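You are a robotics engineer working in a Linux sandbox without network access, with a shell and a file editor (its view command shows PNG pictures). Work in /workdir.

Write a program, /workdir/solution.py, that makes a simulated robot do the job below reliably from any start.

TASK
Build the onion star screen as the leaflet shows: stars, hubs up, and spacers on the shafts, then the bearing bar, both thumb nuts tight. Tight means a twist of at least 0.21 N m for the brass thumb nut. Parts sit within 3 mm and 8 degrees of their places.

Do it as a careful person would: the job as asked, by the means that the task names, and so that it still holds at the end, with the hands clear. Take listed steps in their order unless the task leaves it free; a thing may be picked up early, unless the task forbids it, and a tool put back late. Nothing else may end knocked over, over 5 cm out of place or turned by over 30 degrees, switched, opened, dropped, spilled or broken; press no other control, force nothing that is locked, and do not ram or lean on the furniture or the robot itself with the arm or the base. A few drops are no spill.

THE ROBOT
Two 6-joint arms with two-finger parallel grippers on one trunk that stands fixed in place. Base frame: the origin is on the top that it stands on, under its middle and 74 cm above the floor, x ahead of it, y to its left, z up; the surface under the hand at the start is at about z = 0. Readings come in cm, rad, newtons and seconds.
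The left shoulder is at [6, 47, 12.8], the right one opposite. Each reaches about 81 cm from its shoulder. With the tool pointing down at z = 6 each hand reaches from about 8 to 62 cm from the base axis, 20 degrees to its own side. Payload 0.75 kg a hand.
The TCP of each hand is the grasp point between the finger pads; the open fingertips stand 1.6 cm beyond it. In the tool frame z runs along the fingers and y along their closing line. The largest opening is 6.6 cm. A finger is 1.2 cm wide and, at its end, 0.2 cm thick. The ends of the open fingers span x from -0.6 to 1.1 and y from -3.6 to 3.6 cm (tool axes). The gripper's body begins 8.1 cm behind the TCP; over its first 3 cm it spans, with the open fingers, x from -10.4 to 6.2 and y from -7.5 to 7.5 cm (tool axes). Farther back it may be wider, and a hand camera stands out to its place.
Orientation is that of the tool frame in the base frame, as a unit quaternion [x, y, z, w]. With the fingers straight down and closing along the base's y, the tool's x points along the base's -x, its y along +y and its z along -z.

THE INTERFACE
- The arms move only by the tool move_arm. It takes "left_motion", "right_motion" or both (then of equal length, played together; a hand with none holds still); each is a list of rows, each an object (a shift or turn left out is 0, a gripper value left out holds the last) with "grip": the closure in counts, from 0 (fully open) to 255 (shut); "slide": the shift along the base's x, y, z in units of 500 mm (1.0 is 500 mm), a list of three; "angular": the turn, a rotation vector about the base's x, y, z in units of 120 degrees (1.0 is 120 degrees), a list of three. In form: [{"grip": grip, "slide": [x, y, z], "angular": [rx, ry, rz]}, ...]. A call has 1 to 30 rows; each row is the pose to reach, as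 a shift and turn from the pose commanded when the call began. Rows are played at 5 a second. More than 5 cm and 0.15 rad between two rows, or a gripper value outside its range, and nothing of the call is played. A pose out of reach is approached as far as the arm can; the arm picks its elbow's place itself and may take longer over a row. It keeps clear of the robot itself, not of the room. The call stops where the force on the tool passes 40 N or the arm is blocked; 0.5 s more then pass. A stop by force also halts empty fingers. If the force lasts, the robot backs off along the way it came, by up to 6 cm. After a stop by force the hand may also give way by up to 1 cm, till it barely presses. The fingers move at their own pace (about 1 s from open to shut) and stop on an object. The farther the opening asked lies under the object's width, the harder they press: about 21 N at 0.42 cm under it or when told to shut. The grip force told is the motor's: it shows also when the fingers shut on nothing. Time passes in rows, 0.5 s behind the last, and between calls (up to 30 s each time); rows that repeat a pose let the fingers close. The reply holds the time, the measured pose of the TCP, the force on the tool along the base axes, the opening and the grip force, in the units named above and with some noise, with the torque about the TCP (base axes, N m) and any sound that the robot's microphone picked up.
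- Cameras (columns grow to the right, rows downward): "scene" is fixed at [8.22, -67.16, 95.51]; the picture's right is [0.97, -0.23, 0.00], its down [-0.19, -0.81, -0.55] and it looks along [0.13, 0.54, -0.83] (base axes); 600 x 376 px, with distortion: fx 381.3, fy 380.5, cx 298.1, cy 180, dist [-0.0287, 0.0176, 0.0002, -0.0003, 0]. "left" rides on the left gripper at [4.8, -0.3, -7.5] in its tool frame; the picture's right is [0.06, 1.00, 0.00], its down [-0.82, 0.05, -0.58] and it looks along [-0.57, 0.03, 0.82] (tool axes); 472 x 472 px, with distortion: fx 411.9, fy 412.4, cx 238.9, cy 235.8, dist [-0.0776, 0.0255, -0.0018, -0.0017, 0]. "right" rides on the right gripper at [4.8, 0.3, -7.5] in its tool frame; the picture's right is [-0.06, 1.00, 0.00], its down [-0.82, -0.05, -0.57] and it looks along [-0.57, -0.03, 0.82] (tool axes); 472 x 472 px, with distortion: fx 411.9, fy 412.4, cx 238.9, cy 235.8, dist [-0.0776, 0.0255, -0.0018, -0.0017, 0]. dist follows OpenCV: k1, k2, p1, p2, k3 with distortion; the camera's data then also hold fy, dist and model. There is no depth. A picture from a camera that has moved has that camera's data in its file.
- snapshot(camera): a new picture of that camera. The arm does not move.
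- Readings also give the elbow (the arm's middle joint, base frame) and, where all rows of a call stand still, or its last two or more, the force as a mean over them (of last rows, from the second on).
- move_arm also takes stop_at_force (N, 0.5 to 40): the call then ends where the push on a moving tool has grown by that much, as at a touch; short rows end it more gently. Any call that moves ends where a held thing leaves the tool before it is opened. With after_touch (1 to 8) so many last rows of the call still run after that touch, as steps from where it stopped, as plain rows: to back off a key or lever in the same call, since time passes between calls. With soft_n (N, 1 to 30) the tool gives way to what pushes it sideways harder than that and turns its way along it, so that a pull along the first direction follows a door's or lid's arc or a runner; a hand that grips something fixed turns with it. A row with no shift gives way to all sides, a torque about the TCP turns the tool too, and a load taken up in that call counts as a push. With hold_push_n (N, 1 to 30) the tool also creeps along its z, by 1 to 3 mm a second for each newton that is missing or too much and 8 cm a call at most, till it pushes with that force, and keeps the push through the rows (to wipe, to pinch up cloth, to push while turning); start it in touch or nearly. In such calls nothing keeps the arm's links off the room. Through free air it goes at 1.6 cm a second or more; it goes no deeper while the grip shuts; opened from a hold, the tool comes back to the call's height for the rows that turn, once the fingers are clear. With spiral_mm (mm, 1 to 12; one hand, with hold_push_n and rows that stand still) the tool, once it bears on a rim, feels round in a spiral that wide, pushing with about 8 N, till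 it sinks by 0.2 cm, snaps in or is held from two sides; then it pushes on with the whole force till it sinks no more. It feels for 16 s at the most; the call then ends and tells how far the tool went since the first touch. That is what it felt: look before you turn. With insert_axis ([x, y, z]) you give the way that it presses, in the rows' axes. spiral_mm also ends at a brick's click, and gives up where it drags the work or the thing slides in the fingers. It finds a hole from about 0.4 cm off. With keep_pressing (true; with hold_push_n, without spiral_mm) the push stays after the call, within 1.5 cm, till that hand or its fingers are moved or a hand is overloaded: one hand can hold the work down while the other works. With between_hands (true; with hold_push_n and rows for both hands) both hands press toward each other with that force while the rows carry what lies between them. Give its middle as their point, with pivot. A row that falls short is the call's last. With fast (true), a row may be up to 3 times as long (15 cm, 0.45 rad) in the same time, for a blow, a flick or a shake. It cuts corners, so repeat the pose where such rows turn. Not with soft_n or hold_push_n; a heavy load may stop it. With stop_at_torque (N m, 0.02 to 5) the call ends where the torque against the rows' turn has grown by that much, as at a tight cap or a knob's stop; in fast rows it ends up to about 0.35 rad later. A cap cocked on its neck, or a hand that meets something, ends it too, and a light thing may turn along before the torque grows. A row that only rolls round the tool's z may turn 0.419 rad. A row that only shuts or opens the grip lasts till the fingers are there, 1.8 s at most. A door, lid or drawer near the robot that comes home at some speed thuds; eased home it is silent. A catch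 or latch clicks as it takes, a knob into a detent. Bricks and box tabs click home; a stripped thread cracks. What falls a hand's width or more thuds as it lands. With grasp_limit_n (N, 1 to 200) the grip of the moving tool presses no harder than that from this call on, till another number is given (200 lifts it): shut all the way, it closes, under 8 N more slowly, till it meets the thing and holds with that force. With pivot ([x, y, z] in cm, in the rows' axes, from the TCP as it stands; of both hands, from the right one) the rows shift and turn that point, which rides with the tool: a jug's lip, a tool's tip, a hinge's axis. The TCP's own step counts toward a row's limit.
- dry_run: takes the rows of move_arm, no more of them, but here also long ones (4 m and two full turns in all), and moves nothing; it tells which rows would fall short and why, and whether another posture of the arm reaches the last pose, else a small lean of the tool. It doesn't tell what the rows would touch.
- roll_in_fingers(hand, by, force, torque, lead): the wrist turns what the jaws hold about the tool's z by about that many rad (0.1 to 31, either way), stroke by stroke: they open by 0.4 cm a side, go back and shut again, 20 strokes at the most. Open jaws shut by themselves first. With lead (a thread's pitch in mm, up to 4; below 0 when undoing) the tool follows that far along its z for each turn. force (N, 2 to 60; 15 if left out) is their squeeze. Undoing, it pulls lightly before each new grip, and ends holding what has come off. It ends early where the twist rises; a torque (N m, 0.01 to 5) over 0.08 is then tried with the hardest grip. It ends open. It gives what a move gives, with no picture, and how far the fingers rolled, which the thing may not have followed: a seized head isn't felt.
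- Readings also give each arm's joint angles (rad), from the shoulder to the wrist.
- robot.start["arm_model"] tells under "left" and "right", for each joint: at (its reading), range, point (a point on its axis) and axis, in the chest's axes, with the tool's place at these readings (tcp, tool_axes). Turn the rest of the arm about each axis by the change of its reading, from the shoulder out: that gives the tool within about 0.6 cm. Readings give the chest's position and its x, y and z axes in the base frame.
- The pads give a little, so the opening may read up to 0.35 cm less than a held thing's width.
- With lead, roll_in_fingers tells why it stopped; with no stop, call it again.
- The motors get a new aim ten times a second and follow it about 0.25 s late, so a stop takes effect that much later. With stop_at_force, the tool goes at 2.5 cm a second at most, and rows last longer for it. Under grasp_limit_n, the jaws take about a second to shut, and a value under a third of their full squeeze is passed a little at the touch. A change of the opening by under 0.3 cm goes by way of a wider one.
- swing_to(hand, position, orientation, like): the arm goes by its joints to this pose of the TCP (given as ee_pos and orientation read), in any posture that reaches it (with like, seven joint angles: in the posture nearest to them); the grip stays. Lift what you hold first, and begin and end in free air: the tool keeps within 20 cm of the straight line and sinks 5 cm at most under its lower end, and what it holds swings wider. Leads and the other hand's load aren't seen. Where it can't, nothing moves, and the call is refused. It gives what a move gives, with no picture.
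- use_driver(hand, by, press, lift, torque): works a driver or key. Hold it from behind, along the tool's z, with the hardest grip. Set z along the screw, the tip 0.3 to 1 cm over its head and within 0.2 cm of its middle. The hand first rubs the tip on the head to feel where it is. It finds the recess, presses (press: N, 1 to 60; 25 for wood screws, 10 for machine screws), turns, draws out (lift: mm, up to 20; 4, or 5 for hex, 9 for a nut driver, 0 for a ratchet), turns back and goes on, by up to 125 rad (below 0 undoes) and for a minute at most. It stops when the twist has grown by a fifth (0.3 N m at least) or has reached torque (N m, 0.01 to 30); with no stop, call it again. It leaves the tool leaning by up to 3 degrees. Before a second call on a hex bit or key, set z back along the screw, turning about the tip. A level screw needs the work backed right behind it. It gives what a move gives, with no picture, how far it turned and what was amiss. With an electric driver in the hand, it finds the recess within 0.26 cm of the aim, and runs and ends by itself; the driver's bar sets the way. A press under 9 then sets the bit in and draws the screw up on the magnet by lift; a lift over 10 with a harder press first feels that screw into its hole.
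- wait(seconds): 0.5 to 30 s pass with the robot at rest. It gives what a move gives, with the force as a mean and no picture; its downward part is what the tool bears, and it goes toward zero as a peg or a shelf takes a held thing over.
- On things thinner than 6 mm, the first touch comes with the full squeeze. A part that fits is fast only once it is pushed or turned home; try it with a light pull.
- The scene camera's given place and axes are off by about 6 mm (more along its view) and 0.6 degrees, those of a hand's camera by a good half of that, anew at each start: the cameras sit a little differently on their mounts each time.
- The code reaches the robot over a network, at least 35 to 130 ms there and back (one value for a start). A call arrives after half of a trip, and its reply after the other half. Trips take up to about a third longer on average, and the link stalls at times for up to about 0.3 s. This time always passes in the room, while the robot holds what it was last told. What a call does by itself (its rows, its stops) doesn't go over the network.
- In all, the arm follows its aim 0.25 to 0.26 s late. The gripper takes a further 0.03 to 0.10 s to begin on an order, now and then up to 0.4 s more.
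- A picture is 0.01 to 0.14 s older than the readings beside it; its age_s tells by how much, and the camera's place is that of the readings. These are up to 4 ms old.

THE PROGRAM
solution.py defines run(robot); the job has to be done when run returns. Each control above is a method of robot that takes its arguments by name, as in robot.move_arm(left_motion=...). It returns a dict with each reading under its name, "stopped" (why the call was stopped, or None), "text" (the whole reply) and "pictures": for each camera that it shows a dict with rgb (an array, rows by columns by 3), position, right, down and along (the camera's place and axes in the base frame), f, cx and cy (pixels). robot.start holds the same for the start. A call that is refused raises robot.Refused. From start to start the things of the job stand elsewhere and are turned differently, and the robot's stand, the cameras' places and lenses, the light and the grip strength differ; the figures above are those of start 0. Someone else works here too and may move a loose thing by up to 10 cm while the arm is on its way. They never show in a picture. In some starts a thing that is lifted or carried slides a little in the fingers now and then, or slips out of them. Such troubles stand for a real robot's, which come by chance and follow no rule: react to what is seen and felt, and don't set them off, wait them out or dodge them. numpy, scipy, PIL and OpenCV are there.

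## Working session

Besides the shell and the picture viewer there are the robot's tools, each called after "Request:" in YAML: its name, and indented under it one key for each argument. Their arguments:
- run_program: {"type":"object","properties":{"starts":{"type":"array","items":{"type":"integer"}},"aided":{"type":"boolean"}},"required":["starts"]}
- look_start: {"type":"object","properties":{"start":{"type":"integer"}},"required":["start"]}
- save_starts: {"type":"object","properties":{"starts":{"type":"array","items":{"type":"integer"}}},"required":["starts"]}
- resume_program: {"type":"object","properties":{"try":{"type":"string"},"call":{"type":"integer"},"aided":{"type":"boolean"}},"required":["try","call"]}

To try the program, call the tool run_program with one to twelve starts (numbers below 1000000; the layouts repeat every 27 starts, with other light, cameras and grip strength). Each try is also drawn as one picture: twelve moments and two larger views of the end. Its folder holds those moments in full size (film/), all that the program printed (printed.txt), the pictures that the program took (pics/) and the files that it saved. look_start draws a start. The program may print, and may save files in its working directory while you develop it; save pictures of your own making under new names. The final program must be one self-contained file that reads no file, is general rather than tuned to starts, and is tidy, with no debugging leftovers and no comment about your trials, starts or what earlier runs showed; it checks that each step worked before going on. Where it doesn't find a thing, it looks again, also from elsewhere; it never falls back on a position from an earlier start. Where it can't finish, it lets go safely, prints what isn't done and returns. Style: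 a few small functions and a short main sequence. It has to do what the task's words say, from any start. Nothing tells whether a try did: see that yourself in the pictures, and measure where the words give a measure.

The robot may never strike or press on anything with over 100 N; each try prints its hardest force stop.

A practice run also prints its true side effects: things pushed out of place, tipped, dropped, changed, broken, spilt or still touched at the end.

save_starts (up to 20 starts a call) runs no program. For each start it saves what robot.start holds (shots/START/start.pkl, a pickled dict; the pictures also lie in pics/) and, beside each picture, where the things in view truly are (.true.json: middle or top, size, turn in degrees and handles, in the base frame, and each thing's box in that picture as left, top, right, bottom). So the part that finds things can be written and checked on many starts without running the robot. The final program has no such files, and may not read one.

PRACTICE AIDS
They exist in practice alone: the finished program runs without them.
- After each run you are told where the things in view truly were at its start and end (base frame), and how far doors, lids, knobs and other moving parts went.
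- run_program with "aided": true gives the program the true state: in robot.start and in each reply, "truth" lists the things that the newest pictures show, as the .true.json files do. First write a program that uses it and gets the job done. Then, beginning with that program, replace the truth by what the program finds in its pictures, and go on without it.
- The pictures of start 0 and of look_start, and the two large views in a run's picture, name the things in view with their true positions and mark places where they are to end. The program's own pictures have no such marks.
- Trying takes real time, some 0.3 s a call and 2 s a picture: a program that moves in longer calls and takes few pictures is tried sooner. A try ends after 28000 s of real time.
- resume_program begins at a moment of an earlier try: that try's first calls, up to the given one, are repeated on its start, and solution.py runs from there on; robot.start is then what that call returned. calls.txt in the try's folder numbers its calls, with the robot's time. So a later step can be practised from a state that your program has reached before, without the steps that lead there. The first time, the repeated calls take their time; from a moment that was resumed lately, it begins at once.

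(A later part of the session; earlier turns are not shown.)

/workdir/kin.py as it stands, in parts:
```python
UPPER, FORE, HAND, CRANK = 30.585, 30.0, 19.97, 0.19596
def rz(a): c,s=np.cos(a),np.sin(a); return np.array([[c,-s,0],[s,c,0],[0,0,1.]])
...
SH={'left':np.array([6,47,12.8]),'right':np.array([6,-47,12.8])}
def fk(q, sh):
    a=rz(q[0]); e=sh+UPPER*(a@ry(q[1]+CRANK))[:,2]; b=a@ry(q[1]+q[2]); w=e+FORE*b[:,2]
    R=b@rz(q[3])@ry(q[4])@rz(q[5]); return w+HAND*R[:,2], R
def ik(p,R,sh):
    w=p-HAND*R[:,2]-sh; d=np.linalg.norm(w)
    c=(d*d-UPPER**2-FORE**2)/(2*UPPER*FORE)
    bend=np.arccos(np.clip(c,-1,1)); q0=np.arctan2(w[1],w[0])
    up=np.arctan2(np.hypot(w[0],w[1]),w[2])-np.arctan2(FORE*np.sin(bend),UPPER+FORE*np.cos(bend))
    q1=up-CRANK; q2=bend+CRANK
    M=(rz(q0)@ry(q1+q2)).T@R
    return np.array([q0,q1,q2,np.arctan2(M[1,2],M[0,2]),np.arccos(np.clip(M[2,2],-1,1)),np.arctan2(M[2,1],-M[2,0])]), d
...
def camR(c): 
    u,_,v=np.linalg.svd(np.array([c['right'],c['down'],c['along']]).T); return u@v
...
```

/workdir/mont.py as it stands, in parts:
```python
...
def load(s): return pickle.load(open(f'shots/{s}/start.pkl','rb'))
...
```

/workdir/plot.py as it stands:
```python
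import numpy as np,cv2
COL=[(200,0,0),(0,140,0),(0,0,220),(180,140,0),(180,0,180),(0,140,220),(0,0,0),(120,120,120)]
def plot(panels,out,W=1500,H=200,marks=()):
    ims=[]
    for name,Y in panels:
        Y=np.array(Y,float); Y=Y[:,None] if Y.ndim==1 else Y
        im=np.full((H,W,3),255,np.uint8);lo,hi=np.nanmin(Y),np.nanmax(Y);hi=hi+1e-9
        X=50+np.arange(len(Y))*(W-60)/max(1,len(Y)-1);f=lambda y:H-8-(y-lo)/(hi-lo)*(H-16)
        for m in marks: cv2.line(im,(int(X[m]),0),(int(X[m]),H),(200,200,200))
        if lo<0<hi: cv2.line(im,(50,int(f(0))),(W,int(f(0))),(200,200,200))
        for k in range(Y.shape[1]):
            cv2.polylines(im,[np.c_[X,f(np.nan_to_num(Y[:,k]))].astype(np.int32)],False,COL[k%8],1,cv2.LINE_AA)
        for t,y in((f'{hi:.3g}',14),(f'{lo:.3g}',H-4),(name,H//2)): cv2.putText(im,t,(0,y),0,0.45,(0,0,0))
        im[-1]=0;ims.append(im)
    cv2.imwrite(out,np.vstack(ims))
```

View /workdir/view/a.png

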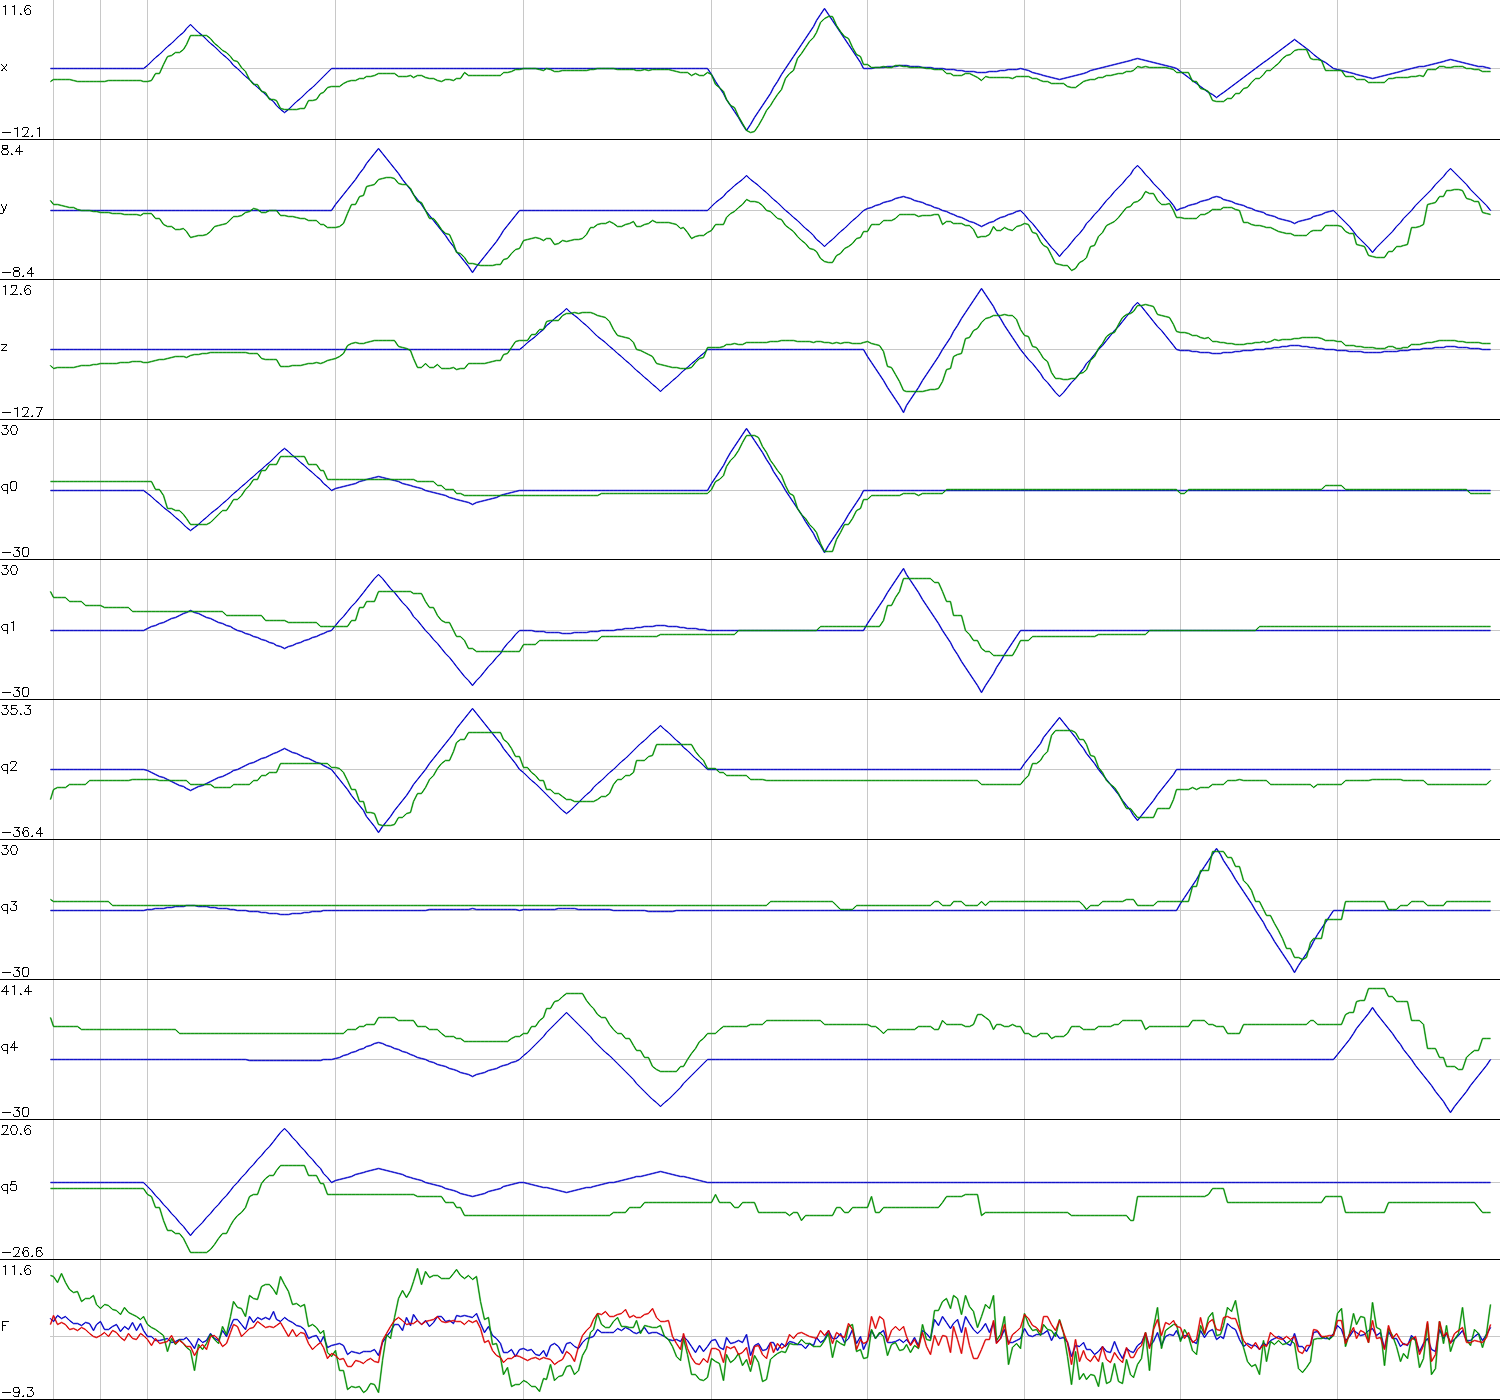

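```bash
cd /workdir
cat > vis0.py <<'E'
from lib0 import *
from scipy.optimize import least_squares
from scipy import ndimage as ndi
np.set_printoptions(precision=3,suppress=True,linewidth=180)
def T(R=None,p=(0,0,0)):
    M=np.eye(4); M[:3,3]=p
    if R is not None: M[:3,:3]=R
    return M
def tw(x): return T(Rot.from_rotvec(x[3:6]).as_matrix(),x[:3])
def untw(M): return np.r_[M[:3,3],Rot.from_matrix(M[:3,:3]).as_rotvec()]
inv=np.linalg.inv
def ap(M,P): return np.asarray(P)@M[:3,:3].T+M[:3,3]
def proj(c,P):
    z=np.maximum(P[...,2],1e-3);x=P[...,0]/z;y=P[...,1]/z;r=np.minimum(x*x+y*y,2.);k1,k2,p1,p2,k3=c['dist']
    g=1+k1*r+k2*r*r
    return np.stack([c['f']*(x*g+2*p1*x*y+p2*(r+2*x*x))+c['cx'],c['fy']*(y*g+p1*(r+2*y*y)+2*p2*x*y)+c['cy']],-1)
def camT(c): return T(camR(c),c['position'])
def sample(img,uv): return cv2.remap(img,uv[...,0].astype(np.float32),uv[...,1].astype(np.float32),cv2.INTER_LINEAR,borderMode=cv2.BORDER_REPLICATE)
def seg(a,b,n):
    a,b=np.array(a,float),np.array(b,float);t=(np.arange(n)+.5)[:,None]/n
    return np.c_[a+(b-a)*t,np.tile((b-a)/np.linalg.norm(b-a),(n,1))]
def circ(x,y,z,r,n,a0=0,a1=2*np.pi):
    a=a0+(a1-a0)*(np.arange(n)+.5)/n
    return np.c_[x+r*np.cos(a),y+r*np.sin(a),np.full(n,z),-np.sin(a),np.cos(a),np.zeros(n)]
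def hidden(P,eye,cyls):
    h=np.zeros(len(P),bool);D=eye-P
    for x,y,r,z0,z1 in cyls:
        t0=np.clip((z0-P[:,2])/D[:,2],0,1);t1=np.clip((z1-P[:,2])/D[:,2],0,1)
        o=P[:,:2]-[x,y];t=np.clip(-(o*D[:,:2]).sum(1)/(D[:,:2]**2).sum(1),t0,t1)
        h|=(t1>1e-4)&(np.linalg.norm(o+t[:,None]*D[:,:2],axis=1)<r)
    return h
def normals(c,M,E):
    uv=proj(c,ap(M,E[:,:3]));d=proj(c,ap(M,E[:,:3]+0.01*E[:,3:6]))-uv
    d/=np.linalg.norm(d,axis=1)[:,None]+1e-12
    return uv,np.c_[-d[:,1],d[:,0]]
def search(img,uv,n,reach,sign=None,sig=None):
    s=np.arange(-reach-1,reach+1.01,0.5);t=np.c_[n[:,1],-n[:,0]]
    pr=sum(sample(img,uv[:,None]+n[:,None]*s[None,:,None]+k*t[:,None]) for k in(-1,0,1))/3
    g=pr[:,2:]-pr[:,:-2];s=s[1:-1]
    e=np.linalg.norm(g,axis=2) if g.ndim==3 else np.maximum(g*sign,0)
    pk=(e[:,1:-1]>=e[:,2:])&(e[:,1:-1]>e[:,:-2])
    sc=e[:,1:-1]*pk*np.exp(-0.5*(s[1:-1]/(sig or reach*.7))**2)
    k=sc.argmax(1)+1;i=np.arange(len(k));a,b,c=e[i,k-1],e[i,k],e[i,k+1]
    return s[k]+0.25*(a-c)/np.minimum(a-2*b+c,-1e-9),b*(sc.max(1)>0)
def fingermask(rgb):
    g=cv2.GaussianBlur(rgb.max(2),(0,0),1);m=(g<85).astype(np.uint8)
    m=cv2.morphologyEx(m,cv2.MORPH_OPEN,np.ones((5,5)))
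    n,l=cv2.connectedComponents(m);k=set(l[300:,:3].ravel())|set(l[300:,-3:].ravel());k.discard(0)
    return cv2.dilate(np.isin(l,list(k)).astype(np.uint8),np.ones((9,9)))
def inside(uv,mask):
    ok=(uv>3).all(1)&(uv<468).all(1);u=uv.clip(0,471).astype(int)
    return ok&(mask[u[:,1],u[:,0]]==0)
def draw(rgb,uvs,sc=2,cols=((255,0,0),(0,255,255),(255,255,0))):
    im=cv2.resize(rgb,None,fx=sc,fy=sc,interpolation=cv2.INTER_CUBIC)
    for uv,col in zip(uvs,cols):
        for u in uv:
            if (abs(u)<2000).all(): cv2.circle(im,tuple(np.round(((u+.5)*sc-.5)*8).astype(int)),6,col,-1,cv2.LINE_AA,3)
    return im[::-1,::-1,::-1]
def grid(ims,cols):
    ims=list(ims)
    while len(ims)%cols: ims.append(np.zeros_like(ims[0]))
    return np.vstack([np.hstack(ims[i:i+cols]) for i in range(0,len(ims),cols)])
E
cat > geo1.py <<'E'
from vis0 import *
L,F=pickle.load(open('runs/004_start0/log.pkl','rb'))
def rect(a,b,z):
    C=[(a,-b,z),(a,b,z),(-a,b,z),(-a,-b,z)]
    return np.vstack([seg(C[i],C[(i+1)%4],[50,20][i%2]) for i in range(4)])
out=[];ims=[]
prev={}
for l in L:
    c=l['res']['pictures'][l['side']];rgb=c['rgb'];lg=np.log(cv2.GaussianBlur(rgb.astype(np.float32),(0,0),1)+15)
    wood=(lg[...,0]+lg[...,1])/2-lg[...,2];fm=fingermask(rgb)
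    M0=inv(camT(c))@T(p=[32,-5.8,0]);M=prev.get(l['side'],np.eye(4))@M0
    for reach in[40,30,20,12,8,5,3,3]:
        E=rect(4.5,13.2,1.8);sg=np.full(len(E),-1.)
        if reach<15:
            E2=np.vstack([circ(0,y,2.1,1.6,24) for y in(-5.8,0,5.8)]);E=np.vstack([E,E2]);sg=np.r_[sg,np.ones(len(E2))]
        eye=inv(M)[:3,3];uv,n=normals(c,M,E)
        ok=inside(uv,fm)&~hidden(E[:,:3],eye,[(0,5.8*k,0.95,2,15) for k in range(-2,3)])
        E,uv,n,sg=E[ok],uv[ok],n[ok],sg[ok]
        d,st=search(wood,uv,n,reach,sg[:,None]);tg=uv+n*d[:,None];w=(st>0.02)&inside(tg,fm)
        r=least_squares(lambda x:np.r_[((proj(c,ap(tw(x)@M,E[:,:3]))-tg)*n).sum(1)*w,untw(tw(x)@M@inv(M0))*[1,1,1,10,10,10]*reach/5],np.zeros(6),loss='cauchy',f_scale=reach/4)
        M=tw(r.x)@M
    print(l['side'],l['tag'],untw(M0@inv(M))*[1,1,1,57.3,57.3,57.3],np.median(abs(r.fun)).round(2))
    if np.median(abs(r.fun))<1: prev[l['side']]=M@inv(M0)
    out.append(M);ims.append(draw(rgb,[proj(c,ap(M,E[:,:3])),proj(c,ap(M,[(0,5.8*k,z) for k in range(-2,3) for z in (13,14,15,16)]))],1))
pickle.dump(out,open('geo1.pkl','wb'))
cv2.imwrite('view/a.png',grid(ims[:4]+ims[28:32],4))
E
python3 geo1.py
```

```text
right view [ 0.429  1.747  1.641  7.198 -0.241 -4.003] 0.16
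right view [-0.506  1.195  0.924  5.787  2.7   -1.169] 0.34
right view [-0.807  0.308  1.229  2.977  4.456  1.769] 0.4
right view [-1.221  0.431  0.956  3.243  4.519  1.754] 0.48
right view [ 1.053 -1.17   0.748 -1.977  3.293 -1.362] 0.2
right view [-0.576  0.452  0.628  4.524  3.605 -0.438] 0.49
right view [-0.297  0.176  0.59   4.255  2.029 -2.554] 0.34
right view [ 0.28   0.006  0.26  -0.339  3.424  0.563] 0.18
right view [ 0.847 -0.817  0.678 -1.753  3.392 -0.825] 0.18
right view [ 0.47  -0.9    0.411 -0.753  3.687 -0.086] 0.17
right view [ 0.083  2.196  1.917  7.573  0.808 -3.683] 0.15
right view [-0.326  4.792 -2.423 12.409 -1.462 -6.345] 0.0
right view [  4.866 -13.035   0.434  -7.972  -9.459  -9.126] 0.0
right view [-0.192 -1.598 -0.686  7.585 -3.789 -8.069] 0.0
right view [-6.369 -5.356 -0.983  0.064  1.716 -2.221] 0.0
right view [  2.396  -3.095   0.788   3.368 -15.801   3.625] 0.0
right view [-5.683 -9.736  0.294 -6.722 -0.195 -3.473] 0.0
right view [  6.748  -3.094  -7.886   6.027 -13.232 -21.255] 0.0
right view [  3.282  -2.905 -78.149  -2.106  -2.537  -2.966] 0.0
right view [ 19.431 -16.518 -53.78  -11.034 -17.594  -4.992] 0.0
right view [ -4.768  -0.006 -23.815  -0.127   3.229   0.177] 0.01
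right view [-22.402 -17.445   2.876  -3.068  29.017  55.828] 0.0
right hyst [-11.724 -14.713   8.431 -13.053  -2.977  57.64 ] 0.0
right hyst [ -0.644  -0.471   1.619   8.664 -37.48   42.931] 0.0
right hyst [ -0.989   0.58    1.342  10.567 -37.55   42.801] 0.0
right hyst [ -1.426  -3.635   5.907  -2.691 -49.241  71.134] 0.0
right hyst [ -1.581  -3.761   5.927  -3.096 -49.454  70.982] 0.0
right hyst [ -3.017  -3.003   4.905   0.92  -45.794  74.676] 0.0
left view [ 1.205  1.573  0.597  5.35   0.65  -5.482] 0.33
left view [ 0.011 -0.644  0.043  0.939  0.38  -4.794] 0.36
left view [ 0.742 -0.091  0.273  2.266  0.01  -5.339] 0.5
left view [-0.815 -1.282  0.485 -0.842  1.412 -4.436] 0.29
left view [-0.888 -0.264  0.057  0.039  1.505 -5.331] 0.22
left view [-1.004 -0.367 -0.205  0.487  0.81  -4.36 ] 0.17
left view [ 0.189  1.344  0.47   4.655  2.493 -3.198] 0.36
left view [-0.595 -0.55   0.008  0.345  1.056 -5.14 ] 0.26
left view [ 0.591  2.616  1.186  7.102  2.746 -4.463] 0.13
left view [ 1.012  0.83   0.468  3.993  0.161 -4.751] 0.37
left view [-0.498 -0.446 -0.112  0.764  0.896 -5.034] 0.21
left view [ 1.212  1.211  0.448  4.399  0.416 -6.514] 0.2
left view [-0.693 -0.429  0.146  0.244  0.997 -5.197] 0.25
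left view [ 0.664  0.202  0.019  2.419  0.262 -5.919] 0.45
left view [ 1.547  2.033  0.845  5.691  0.805 -6.532] 0.19
left view [-1.089 -0.816 -0.196  0.075  1.072 -3.781] 0.21
left view [-0.077 -0.371 -0.23   1.206  0.438 -4.878] 0.28
left view [ 1.26   1.008  0.484  4.164  0.263 -6.459] 0.38
left view [-0.854 -0.394  0.324 -0.3    1.428 -5.264] 0.27
left view [-0.623 -0.311 -0.266  0.596  1.432 -5.285] 0.21
left view [-0.316 -0.449 -0.046  0.955  0.55  -5.012] 0.29
left view [-0.484 -1.038  0.053  0.485  0.449 -3.612] 0.15
left hyst [ 0.577  0.697  0.12   3.823  1.111 -4.234] 0.39
left hyst [ 0.549  0.751  0.15   3.945  1.165 -4.277] 0.33
left hyst [ 0.471  0.717  0.147  3.831  1.283 -4.258] 0.36
left hyst [ 0.535  0.665  0.156  3.743  1.177 -4.22 ] 0.29
left hyst [ 0.51   0.665  0.15   3.754  1.198 -4.217] 0.36
left hyst [ 0.482  0.696  0.145  3.864  1.196 -4.253] 0.35
```

View /workdir/view/a.png

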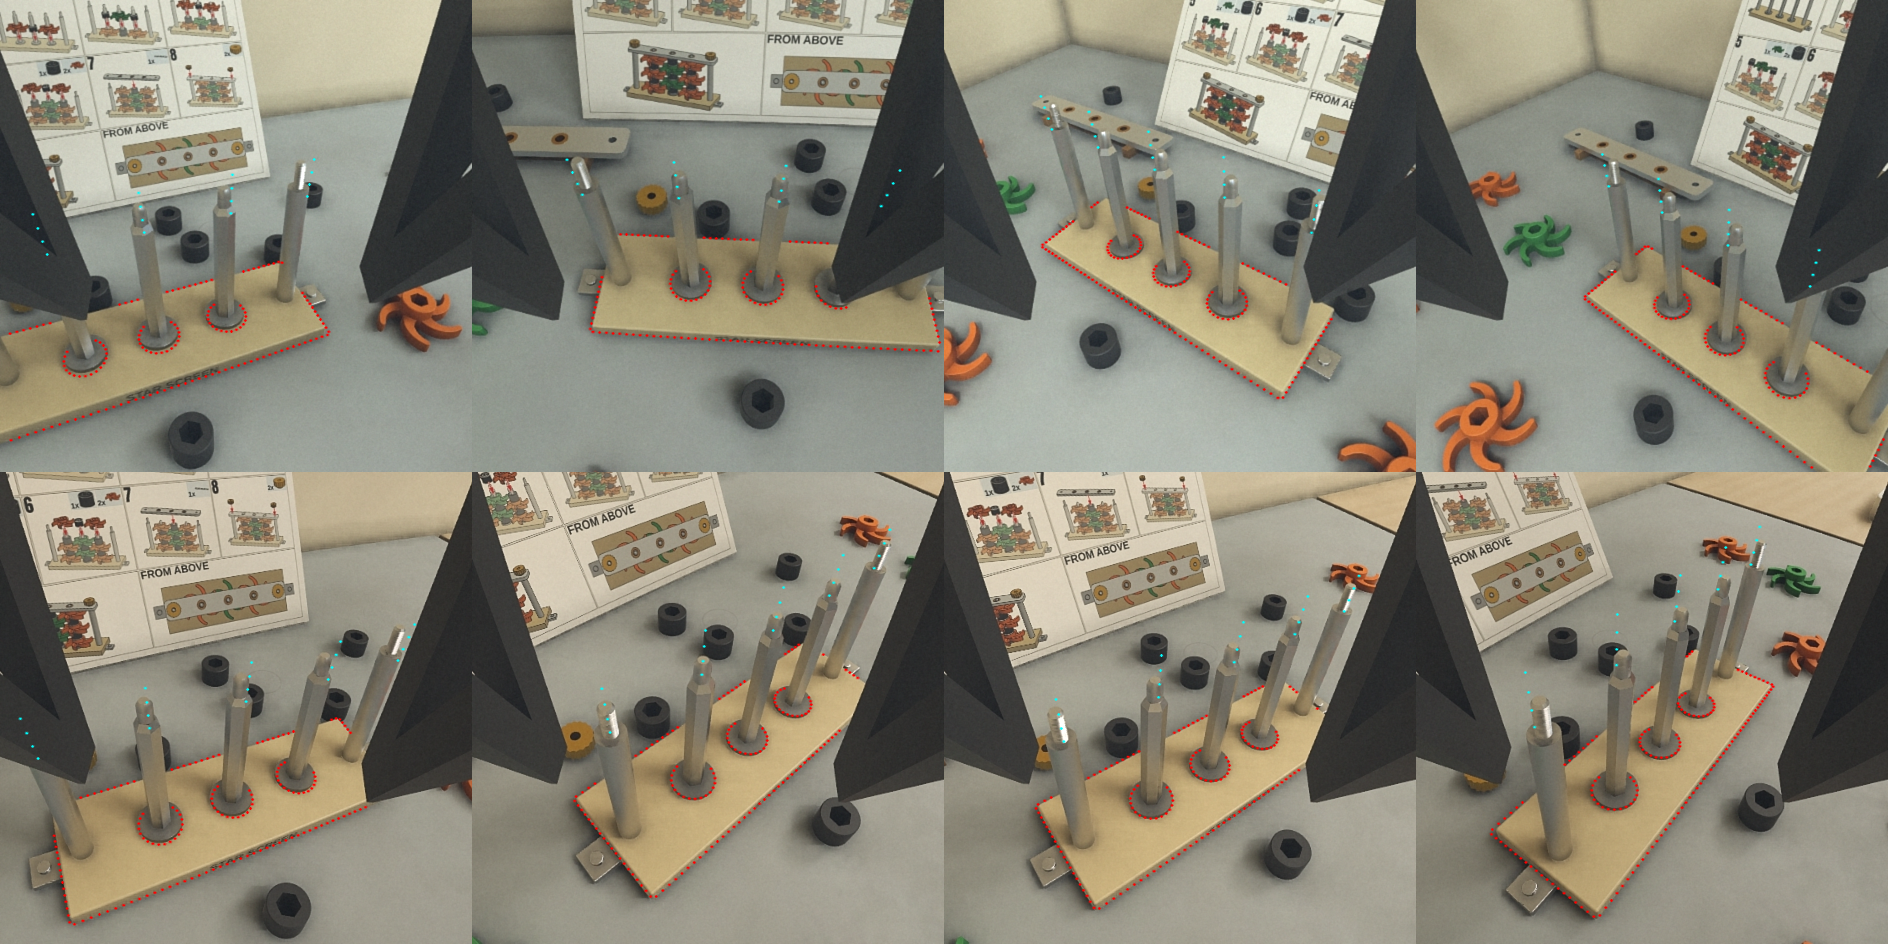

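```bash
cd /workdir; cat > geo2.py <<'E'
from vis0 import *
L,F=pickle.load(open('runs/004_start0/log.pkl','rb'))
Ms=pickle.load(open('geo1.pkl','rb'))
G=dict(a=4.4,b=13.4,h=1.6,cr=1.55,ch=2.0,sp=5.8,pp=11.7,pr=.8,ph=13.4,sr=.4,sh=15.5,jr=.48,jh=14.6,tr=.3,th=14.9)
def side(x,y,r,z0,z1,eye,n):
    d=eye[:2]-[x,y];a=np.arctan2(d[1],d[0]);b=np.arccos(min(1,r/np.linalg.norm(d)))
    return np.vstack([seg((x+r*np.cos(t),y+r*np.sin(t),z0),(x+r*np.cos(t),y+r*np.sin(t),z1),n) for t in(a-b,a+b)]),a,b
def model(g,eye,lvl=2):
    a,b,h=g['a'],g['b'],g['h'];C=np.array([(a,-b),(a,b),(-a,b),(-a,-b)]);E=[]
    for i in range(4):
        p,q=C[i],C[(i+1)%4];n=[50,20][i%2]
        vis=[eye[0]>4.5,eye[1]>13.5,eye[0]<-4.5,eye[1]<-13.5][i]
        z=0 if vis else h
        E.append(seg([*p,z],[*q,z],n))
    if lvl==0: return np.vstack(E)
    for y in(-g['sp'],0,g['sp']):
        s,a,b=side(0,y,g['cr'],0,1,eye,1)
        E+=[circ(0,y,g['ch'],g['cr'],14,a+b,a-b+2*np.pi),circ(0,y,h,g['cr'],14,a-b,a+b)]
        if lvl>1:
            s,a,b=side(0,y,g['jr'],13.6,g['jh'],eye,5);E+=[s,circ(0,y,g['th'],g['tr'],6,a+2.2,a+4.08)]
    if lvl>1:
      for y in(-g['pp'],g['pp']):
        s,a,b=side(0,y,g['pr'],2.5,13,eye,20);E+=[s,circ(0,y,g['ph'],g['pr'],12)]
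        s,a,b=side(0,y,g['sr'],14,g['sh'],eye,5);E+=[s,circ(0,y,g['sh'],g['sr'],6,a+2,a+4.28)]
    return np.vstack(E)
CY=[(0,5.8*k,0.72,2,13.2) for k in(-1,0,1)]+[(0,k*11.7,0.7,2,13.1) for k in(-1,1)]+[(0,k*11.7,0.33,13,15.2) for k in(-1,1)]
def toolq(l): 
    c=l['res']['pictures'][l['side']];M=camT(c)@inv(MOUNT[l['side']]);return ik(M[:3,3],M[:3,:3],SH[l['side']])[0]
MOUNT={}
for s in SH:
    X=[untw(inv(T(Rot.from_quat(l['last'][s+'_orientation']).as_matrix(),l['last'][s+'_ee_pos']))@camT(l['res']['pictures'][s])) for l in L if l['side']==s]
    MOUNT[s]=tw(np.mean(X,0))
def fitview(l,M,reaches,G,model=model):
    c=l['res']['pictures'][l['side']];rgb=c['rgb'];lg=np.log(cv2.GaussianBlur(rgb.astype(np.float32),(0,0),.7)+40)
    wood=(lg[...,0]+lg[...,1])/2-lg[...,2];fm=fingermask(rgb);M0=M
    for reach in reaches:
        eye=inv(M)[:3,3];E=model(G,eye,0 if reach>12 else 1 if reach>4 else 2)
        uv,n=normals(c,M,E);ok=inside(uv,fm)&~hidden(E[:,:3],eye,CY)
        if reach>4: d,st=search(wood,uv,n,reach,np.where(np.arange(len(E))<140,-1.,1)[:,None])
        else: d,st=search(np.exp(lg)/150,uv,n,reach)
        tg=uv+n*d[:,None];w=(st>0.02)&inside(tg,fm)&ok
        r=least_squares(lambda x:np.r_[((proj(c,ap(tw(x)@M,E[w,:3]))-tg[w])*n[w]).sum(1),untw(tw(x)@M@inv(M0))*[1,1,1,10,10,10]*reach/3],np.zeros(6),loss='cauchy',f_scale=reach/5)
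        M=tw(r.x)@M
    return M,(eye,tg,n,w),np.median(abs(r.fun))
def kinpred(q,s,x):
    p,R=fk(q+x[:6],SH[s]);return T(R,p)@MOUNT[s]@tw(x[6:12])
if __name__=='__main__':
    for s in SH: print(s,untw(MOUNT[s]).round(4).tolist())
    good=list(range(11))+list(range(28,56));Q=[toolq(l) for l in L]
    for rnd in range(5):
        obs={}
        for i in good: Ms[i],obs[i],e=fitview(L[i],Ms[i],[12,8,5,4,3] if rnd<2 else [3,2],G)
        keys=[k for k in G if k!='sp'];A=[];B=[]
        for i in good:
            c=L[i]['res']['pictures'][L[i]['side']];eye,tg,n,w=obs[i]
            f=lambda g,x:((proj(c,ap(tw(x)@Ms[i],model(g,eye)[w,:3]))-tg[w])*n[w]).sum(1)
            r=f(G,np.zeros(6));W=1/np.sqrt(1+(r/.7)**2)
            Jp=np.array([(f(G,np.eye(6)[k]*1e-4)-r)/1e-4 for k in range(6)]).T*W[:,None]
            Jg=np.array([(f({**G,k:G[k]+1e-3},np.zeros(6))-r)/1e-3 for k in keys]).T*W[:,None]
            P=np.eye(len(r))-Jp@np.linalg.pinv(Jp);A.append(P@Jg);B.append(P@(r*W))
        d=np.linalg.lstsq(np.vstack(A),-np.concatenate(B),rcond=None)[0]
        for k,v in zip(keys,d): G[k]+=v*1.3
        print({k:round(float(v),3) for k,v in G.items()},np.median(abs(np.concatenate(B))))
        def res(x):
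            Fr=T(rz(x[2]),[x[0],x[1],0]);X={'left':x[3:15],'right':x[15:]}
            return np.concatenate([untw(inv(T(p=[0,0,8]))@inv(Fr)@kinpred(Q[i],L[i]['side'],X[L[i]['side']])@Ms[i]@T(p=[0,0,8]))*[1,1,1,20,20,20] for i in good]+[x[3:]*np.tile([1]*6+[.2]*3+[10]*3,2)])
        r=least_squares(res,np.r_[32,-5.8,np.zeros(25)],loss='cauchy',f_scale=.2);x=r.x
        if rnd==0:
            Fr=T(rz(x[2]),[x[0],x[1],0])
            for i in range(11,28): Ms[i]=inv(kinpred(Q[i],'right',x[15:]))@Fr
            good=list(range(56))
    print(x[:3],x[3:15],x[15:]);print(r.fun[:336].reshape(-1,6).std(0))
    pickle.dump((G,Ms,Q),open('geo2.pkl','wb'))
E
time python3 geo2.py
```

```text
left [4.766, -0.3368, -7.4207, -0.4899, -0.4615, 1.4601]
right [4.767, 0.3308, -7.6369, -0.4693, -0.4979, 1.5748]
{'a': 4.347, 'b': 13.307, 'h': 1.54, 'cr': 1.624, 'ch': 1.963, 'sp': 5.8, 'pp': 11.66, 'pr': 0.786, 'ph': 13.136, 'sr': 0.386, 'sh': 15.216, 'jr': 0.465, 'jh': 11.332, 'tr': 0.25, 'th': 14.672} 0.38480354718227794
{'a': 4.337, 'b': 13.25, 'h': 1.391, 'cr': 1.661, 'ch': 1.819, 'sp': 5.8, 'pp': 11.621, 'pr': 0.78, 'ph': 12.916, 'sr': 0.38, 'sh': 14.96, 'jr': 0.472, 'jh': -9.547, 'tr': 0.21, 'th': 14.496} 0.3123512664733063
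{'a': 4.345, 'b': 13.233, 'h': 1.323, 'cr': 1.66, 'ch': 1.77, 'sp': 5.8, 'pp': 11.611, 'pr': 0.779, 'ph': 12.785, 'sr': 0.38, 'sh': 14.775, 'jr': 0.465, 'jh': -10.342, 'tr': 0.206, 'th': 14.343} 0.2152600005940261
{'a': 4.349, 'b': 13.228, 'h': 1.303, 'cr': 1.659, 'ch': 1.753, 'sp': 5.8, 'pp': 11.611, 'pr': 0.781, 'ph': 12.721, 'sr': 0.379, 'sh': 14.664, 'jr': 0.462, 'jh': -12.975, 'tr': 0.195, 'th': 14.261} 0.19771123304213548
{'a': 4.355, 'b': 13.228, 'h': 1.284, 'cr': 1.658, 'ch': 1.739, 'sp': 5.8, 'pp': 11.612, 'pr': 0.78, 'ph': 12.688, 'sr': 0.378, 'sh': 14.618, 'jr': 0.457, 'jh': -23.053, 'tr': 0.165, 'th': 14.223} 0.1889873146899732
[32.608 -5.83   0.001] [ 0.028 -0.012  0.015 -0.049  0.013 -0.052  0.043  0.089  0.618  0.008 -0.006 -0.005] [-0.026 -0.003  0.014  0.067 -0.014 -0.061 -0.2   -0.459  0.719 -0.002  0.002  0.001]
[0.054 0.079 0.171 0.115 0.139 0.048]
real	0m44.246s
user	0m56.059s
sys	0m1.702s
```

```bash
cd /workdir; export OMP_NUM_THREADS=1; cat > geo3.py <<'E'
from geo2 import *
G,Ms,Q=pickle.load(open('geo2.pkl','rb'))
G.update(fx=32.6,fy=-5.8,yaw=0.,jh=13.9,tr=.28,spr=1.5)
SP=np.array([(23.1,-5.9),(48.2,-11.1),(38.9,-20.4),(39.3,-1.6),(42.6,-12.5),(47.2,-29.2)])
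def model3(g,eye,lvl=2):
    g=dict(g,jh=g['th']-.3,tr=.28);E=[model(g,eye,lvl)]
    if lvl>1:
        for x,y in (SP-[g['fx'],g['fy']])@rz(g['yaw'])[:2,:2]:
            s,a,b=side(x,y,g['spr'],.3,2,eye,4);E+=[s,circ(x,y,2.15,g['spr'],14,a+b,a-b+2*np.pi),circ(x,y,0.05,g['spr'],10,a-b,a+b)]
    return np.vstack(E)
if __name__=='__main__':
  ims=[]
  for i in [1,2,28,29]:
    c=L[i]['res']['pictures'][L[i]['side']];M=Ms[i];E=model3(G,inv(M)[:3,3]);ims.append(draw(c['rgb'],[proj(c,ap(M,E[:,:3]))],2))
  cv2.imwrite('view/a.png',grid(ims,2))
E
python3 geo3.py
```

```text
(no output)
```

View /workdir/view/a.png

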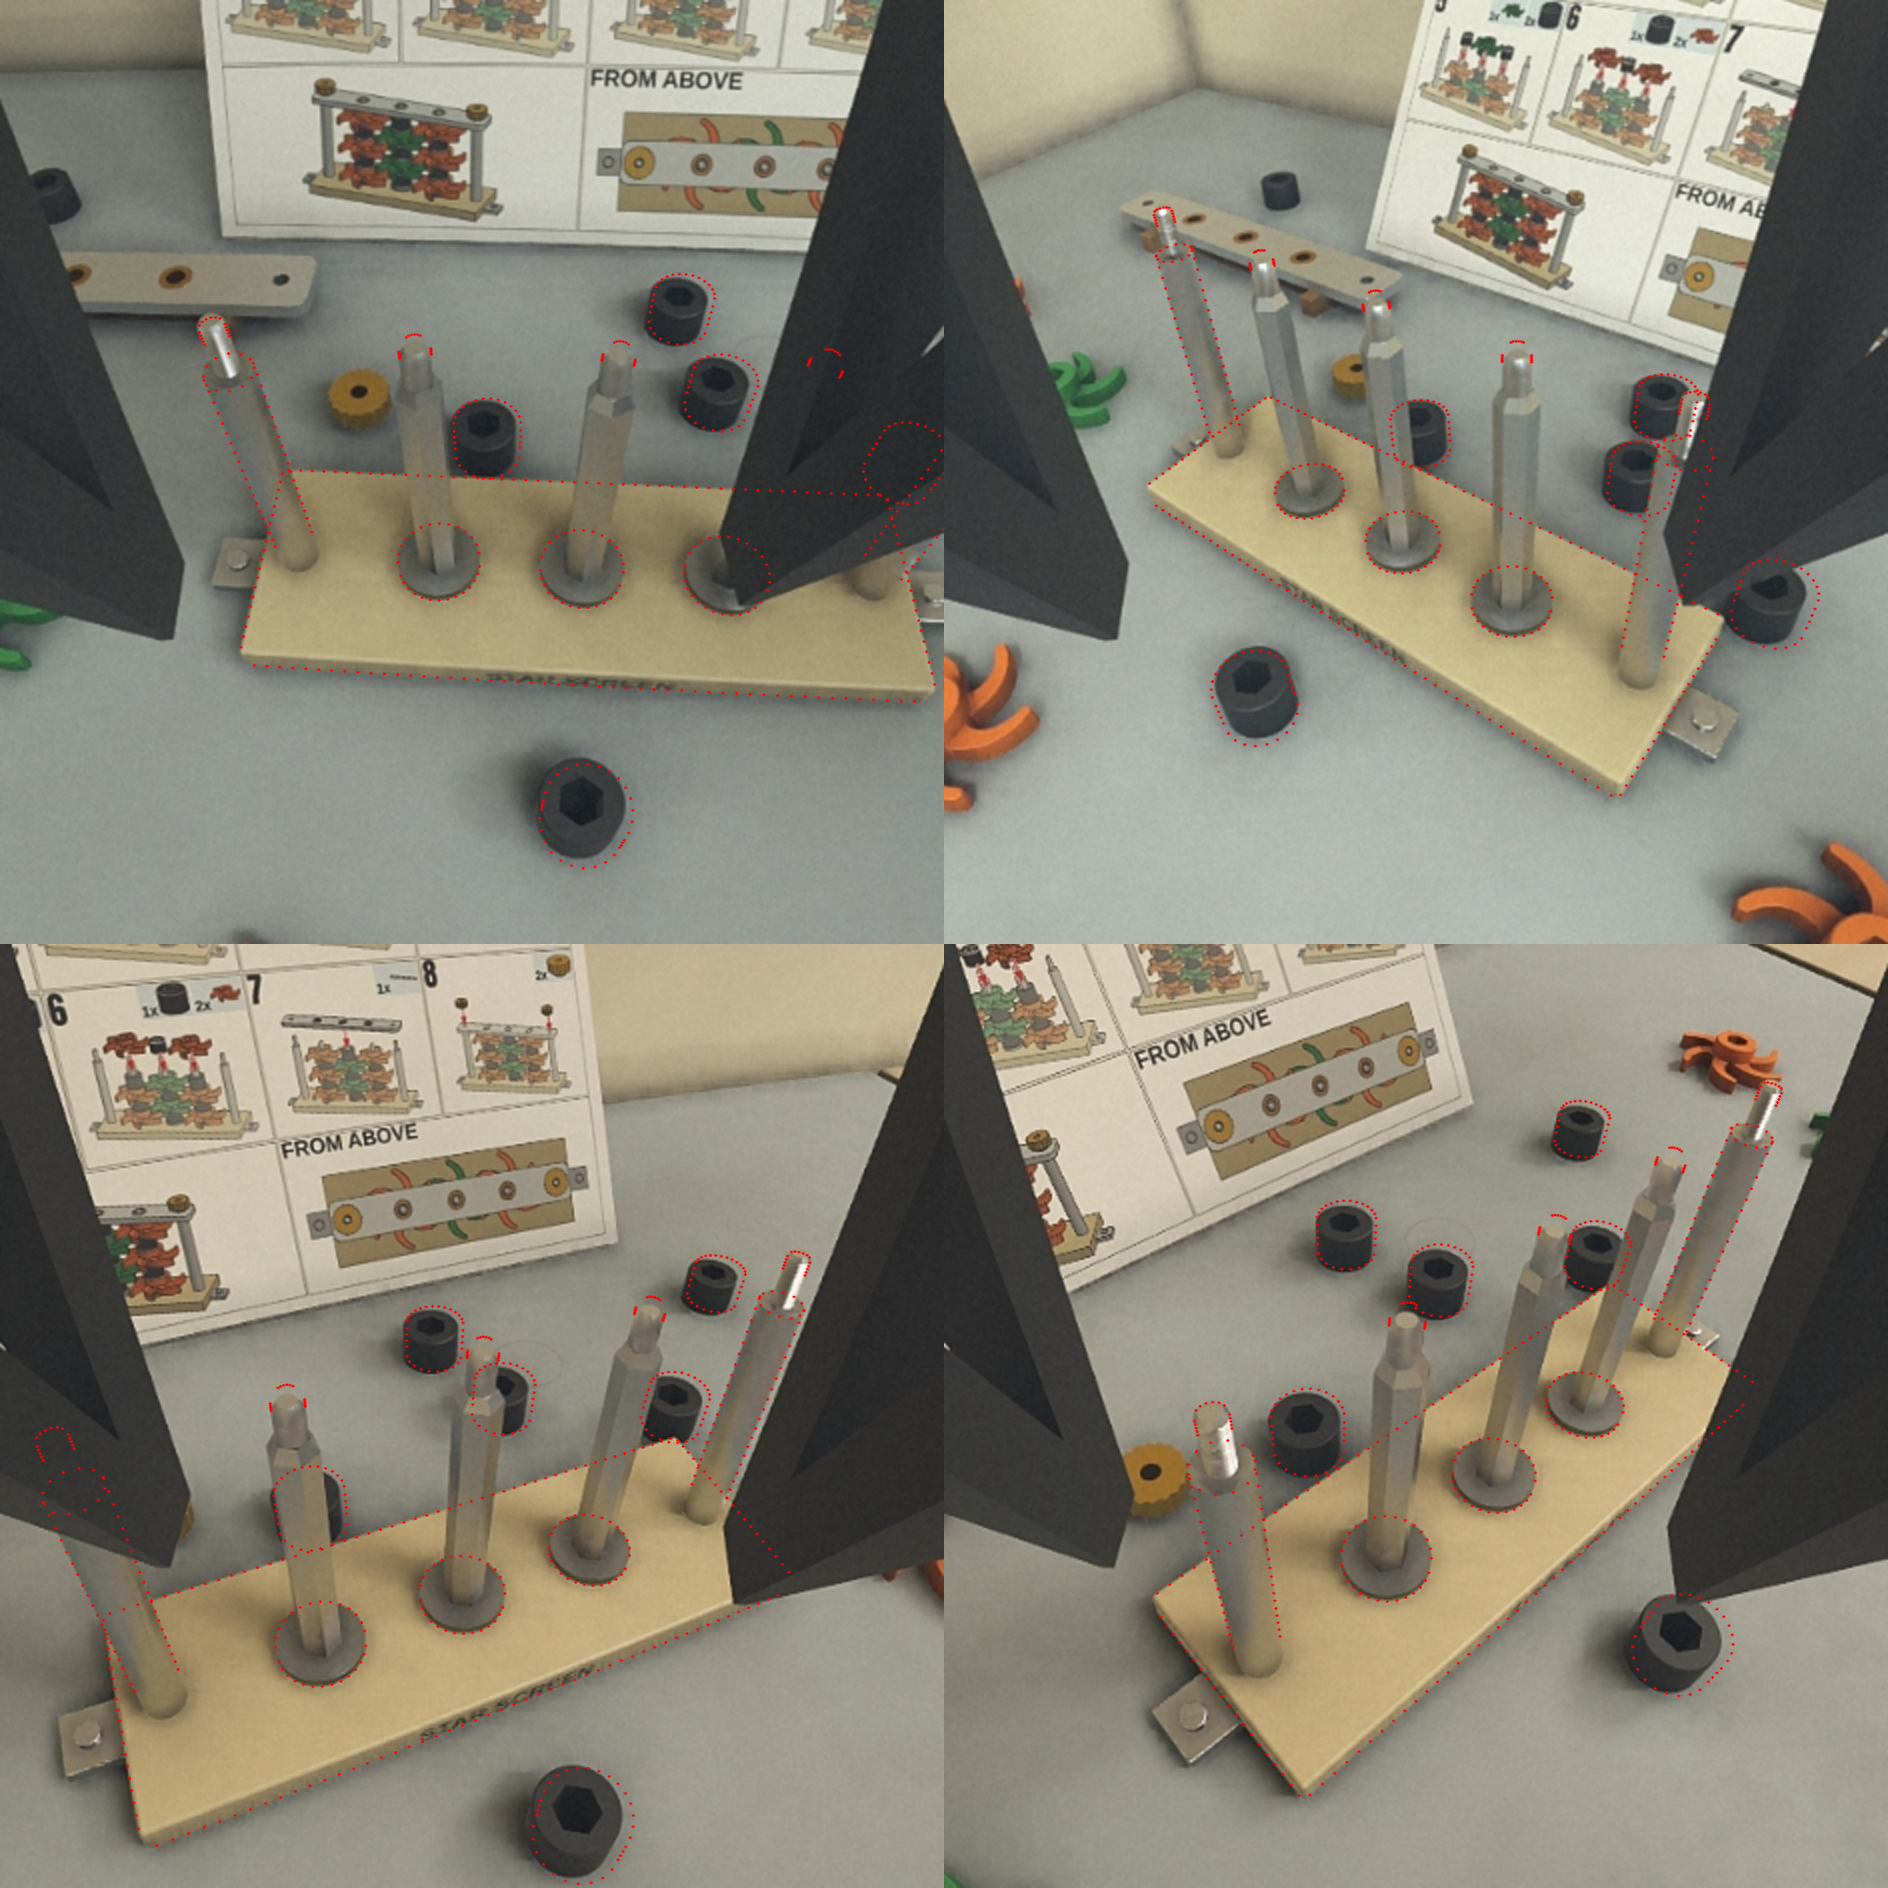

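```bash
cd /workdir; export OMP_NUM_THREADS=1; cat > geo4.py <<'E'
import geo2
from geo2 import *
_,Ms,Q=pickle.load(open('geo2.pkl','rb'))
for M in Ms: M[:3,3]*=6/5.8; M[:]=M@T(p=[0,0,-.25])
G=dict(a=4.5,b=13.7,h=1.6,cr=1.7,ch=2.0,sp=6.,pp=12.,pr=.8,ph=13.3,sr=.4,sh=15.2,jr=.45,th=14.4,fx=32.6,fy=-5.8,yaw=0.,spr=1.5,hr=.75,hh=12.8,p0=0.,p1=0.,p2=0.)
SP=np.array([(23.1,-5.9),(48.2,-11.1),(38.9,-20.4),(39.3,-1.6),(42.6,-12.5),(47.2,-29.2)])
geo2.CY[:]=[(0,6*k,0.6,2.1,12.6) for k in(-1,0,1)]+[(0,6*k,0.38,12,14) for k in(-1,0,1)]+[(0,k*12,0.74,2,13.1) for k in(-1,1)]+[(0,k*12,0.33,13,14.9) for k in(-1,1)]
def hexe(y,r,ph,h):
    C=[(r*np.cos(ph+k*np.pi/3),y+r*np.sin(ph+k*np.pi/3)) for k in range(7)]
    return np.vstack([seg((*C[k],2.2),(*C[k],12.5),14) for k in range(6)]+[seg((*C[k],z),(*C[k+1],z),3) for k in range(6) for z in(h,)])
def model3(g,eye,lvl=2):
    g=dict(g,jh=g['th']-.3,tr=.28);E=[model(g,eye,lvl)]
    if lvl>1:
        for x,y in (SP-[g['fx'],g['fy']])@rz(g['yaw'])[:2,:2]:
            s,a,b=side(x,y,g['spr'],.3,2,eye,4);E+=[s,circ(x,y,2.15,g['spr'],14,a+b,a-b+2*np.pi),circ(x,y,0.05,g['spr'],10,a-b,a+b)]
        if HEX:
            for k in range(3): E.append(hexe((k-1)*g['sp'],g['hr'],g['p%d'%k],g['hh']))
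    return np.vstack(E)
HEX=False
good=range(56)
for rnd in range(9):
    if rnd==4:
        for k in range(3):
            S=np.zeros((5,20))
            for i in good:
                c=L[i]['res']['pictures'][L[i]['side']];im=cv2.GaussianBlur(c['rgb'].astype(np.float32),(0,0),.7);fm=fingermask(c['rgb'])
                for a,r in enumerate([.66,.7,.74,.78,.82]):
                  for b in range(20):
                    E=hexe((k-1)*6,r,np.radians(b*3),12.8)[:84];uv,n=normals(c,Ms[i],E);ok=inside(uv,fm)&~hidden(E[:,:3],inv(Ms[i])[:3,3],geo2.CY)
                    S[a,b]+=np.minimum(np.linalg.norm(sample(im,(uv+n*.7)[None])-sample(im,(uv-n*.7)[None]),axis=2)[0][ok],15).sum()/(ok.sum()+10)
            a,b=np.unravel_index(S.argmax(),S.shape);print(k,a,b*3,S[a].round());G['p%d'%k]=np.radians(b*3);G['hr']=.66+.04*a
        HEX=True
    obs={}
    for i in good: Ms[i],obs[i],e=fitview(L[i],Ms[i],[4,3] if rnd<3 else [2,2],G,model3)
    keys=list(G);A=[];B=[]
    for i in good:
        c=L[i]['res']['pictures'][L[i]['side']];eye,tg,n,w=obs[i]
        f=lambda g,x:((proj(c,ap(tw(x)@Ms[i],model3(g,eye)[w,:3]))-tg[w])*n[w]).sum(1)
        r=f(G,np.zeros(6));W=1/(1+(r/1.)**2)
        Jp=np.array([(f(G,np.eye(6)[k]*1e-4)-r)/1e-4 for k in range(6)]).T*W[:,None]
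        Jg=np.array([(f({**G,k:G[k]+1e-3},np.zeros(6))-r)/1e-3 for k in keys]).T*W[:,None]
        P=np.eye(len(r))-Jp@np.linalg.pinv(Jp);A.append(P@Jg);B.append(P@(r*W))
    d=np.linalg.lstsq(np.vstack(A),-np.concatenate(B),rcond=1e-7)[0]
    for k,v in zip(keys,d): G[k]+=v*1.5
    if rnd in(3,7,8): print({k:round(float(v),3) for k,v in G.items()},np.median(abs(np.concatenate(B))))
pickle.dump((G,Ms,Q),open('geo4.pkl','wb'))
ims=[]
for i in [1,2,28,29,22,50]:
    c=L[i]['res']['pictures'][L[i]['side']];M=Ms[i];E=model3(G,inv(M)[:3,3])
    for y in(0,12 if i not in(22,) else -12):
        u=proj(c,ap(M,[0,y,13.6])).astype(int).clip(30,440)-30
        for uv in(np.zeros((0,2)),proj(c,ap(M,E[:,:3]))-u): ims.append(draw(c['rgb'][u[1]:u[1]+60,u[0]:u[0]+60].copy(),[uv],4))
cv2.imwrite('view/a.png',grid(ims,8))
E
time python3 geo4.py
```

```text
{'a': 4.425, 'b': 13.435, 'h': 1.348, 'cr': 1.686, 'ch': 1.806, 'sp': 5.896, 'pp': 11.79, 'pr': 0.789, 'ph': 12.957, 'sr': 0.382, 'sh': 14.778, 'jr': 0.479, 'th': 14.644, 'fx': 32.492, 'fy': -6.022, 'yaw': -0.001, 'spr': 1.476, 'hr': 0.75, 'hh': 12.8, 'p0': 0.0, 'p1': 0.0, 'p2': 0.0} 0.19687204118979362
0 4 54 [404. 381. 347. 316. 298. 288. 282. 280. 281. 283. 286. 293. 304. 320. 338. 357. 384. 416. 434. 428.]
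1 4 0 [577. 558. 510. 460. 428. 406. 384. 366. 352. 346. 344. 348. 355. 366. 383. 405. 429. 467. 524. 564.]
2 4 6 [473. 520. 527. 497. 448. 396. 359. 329. 311. 300. 292. 295. 296. 299. 308. 324. 338. 355. 380. 418.]
{'a': 4.427, 'b': 13.434, 'h': 1.346, 'cr': 1.684, 'ch': 1.811, 'sp': 5.895, 'pp': 11.79, 'pr': 0.789, 'ph': 12.954, 'sr': 0.381, 'sh': 14.937, 'jr': 0.461, 'th': 14.693, 'fx': 32.489, 'fy': -6.022, 'yaw': -0.001, 'spr': 1.475, 'hr': 0.811, 'hh': 12.939, 'p0': 1.044, 'p1': -0.003, 'p2': -0.003} 0.18744380087008852
{'a': 4.427, 'b': 13.433, 'h': 1.347, 'cr': 1.685, 'ch': 1.81, 'sp': 5.895, 'pp': 11.79, 'pr': 0.788, 'ph': 12.955, 'sr': 0.378, 'sh': 14.95, 'jr': 0.461, 'th': 14.699, 'fx': 32.489, 'fy': -6.022, 'yaw': -0.001, 'spr': 1.475, 'hr': 0.811, 'hh': 12.952, 'p0': 1.044, 'p1': -0.003, 'p2': -0.003} 0.18743354103783078
real	1m22.780s
user	1m22.004s
sys	0m1.326s
```

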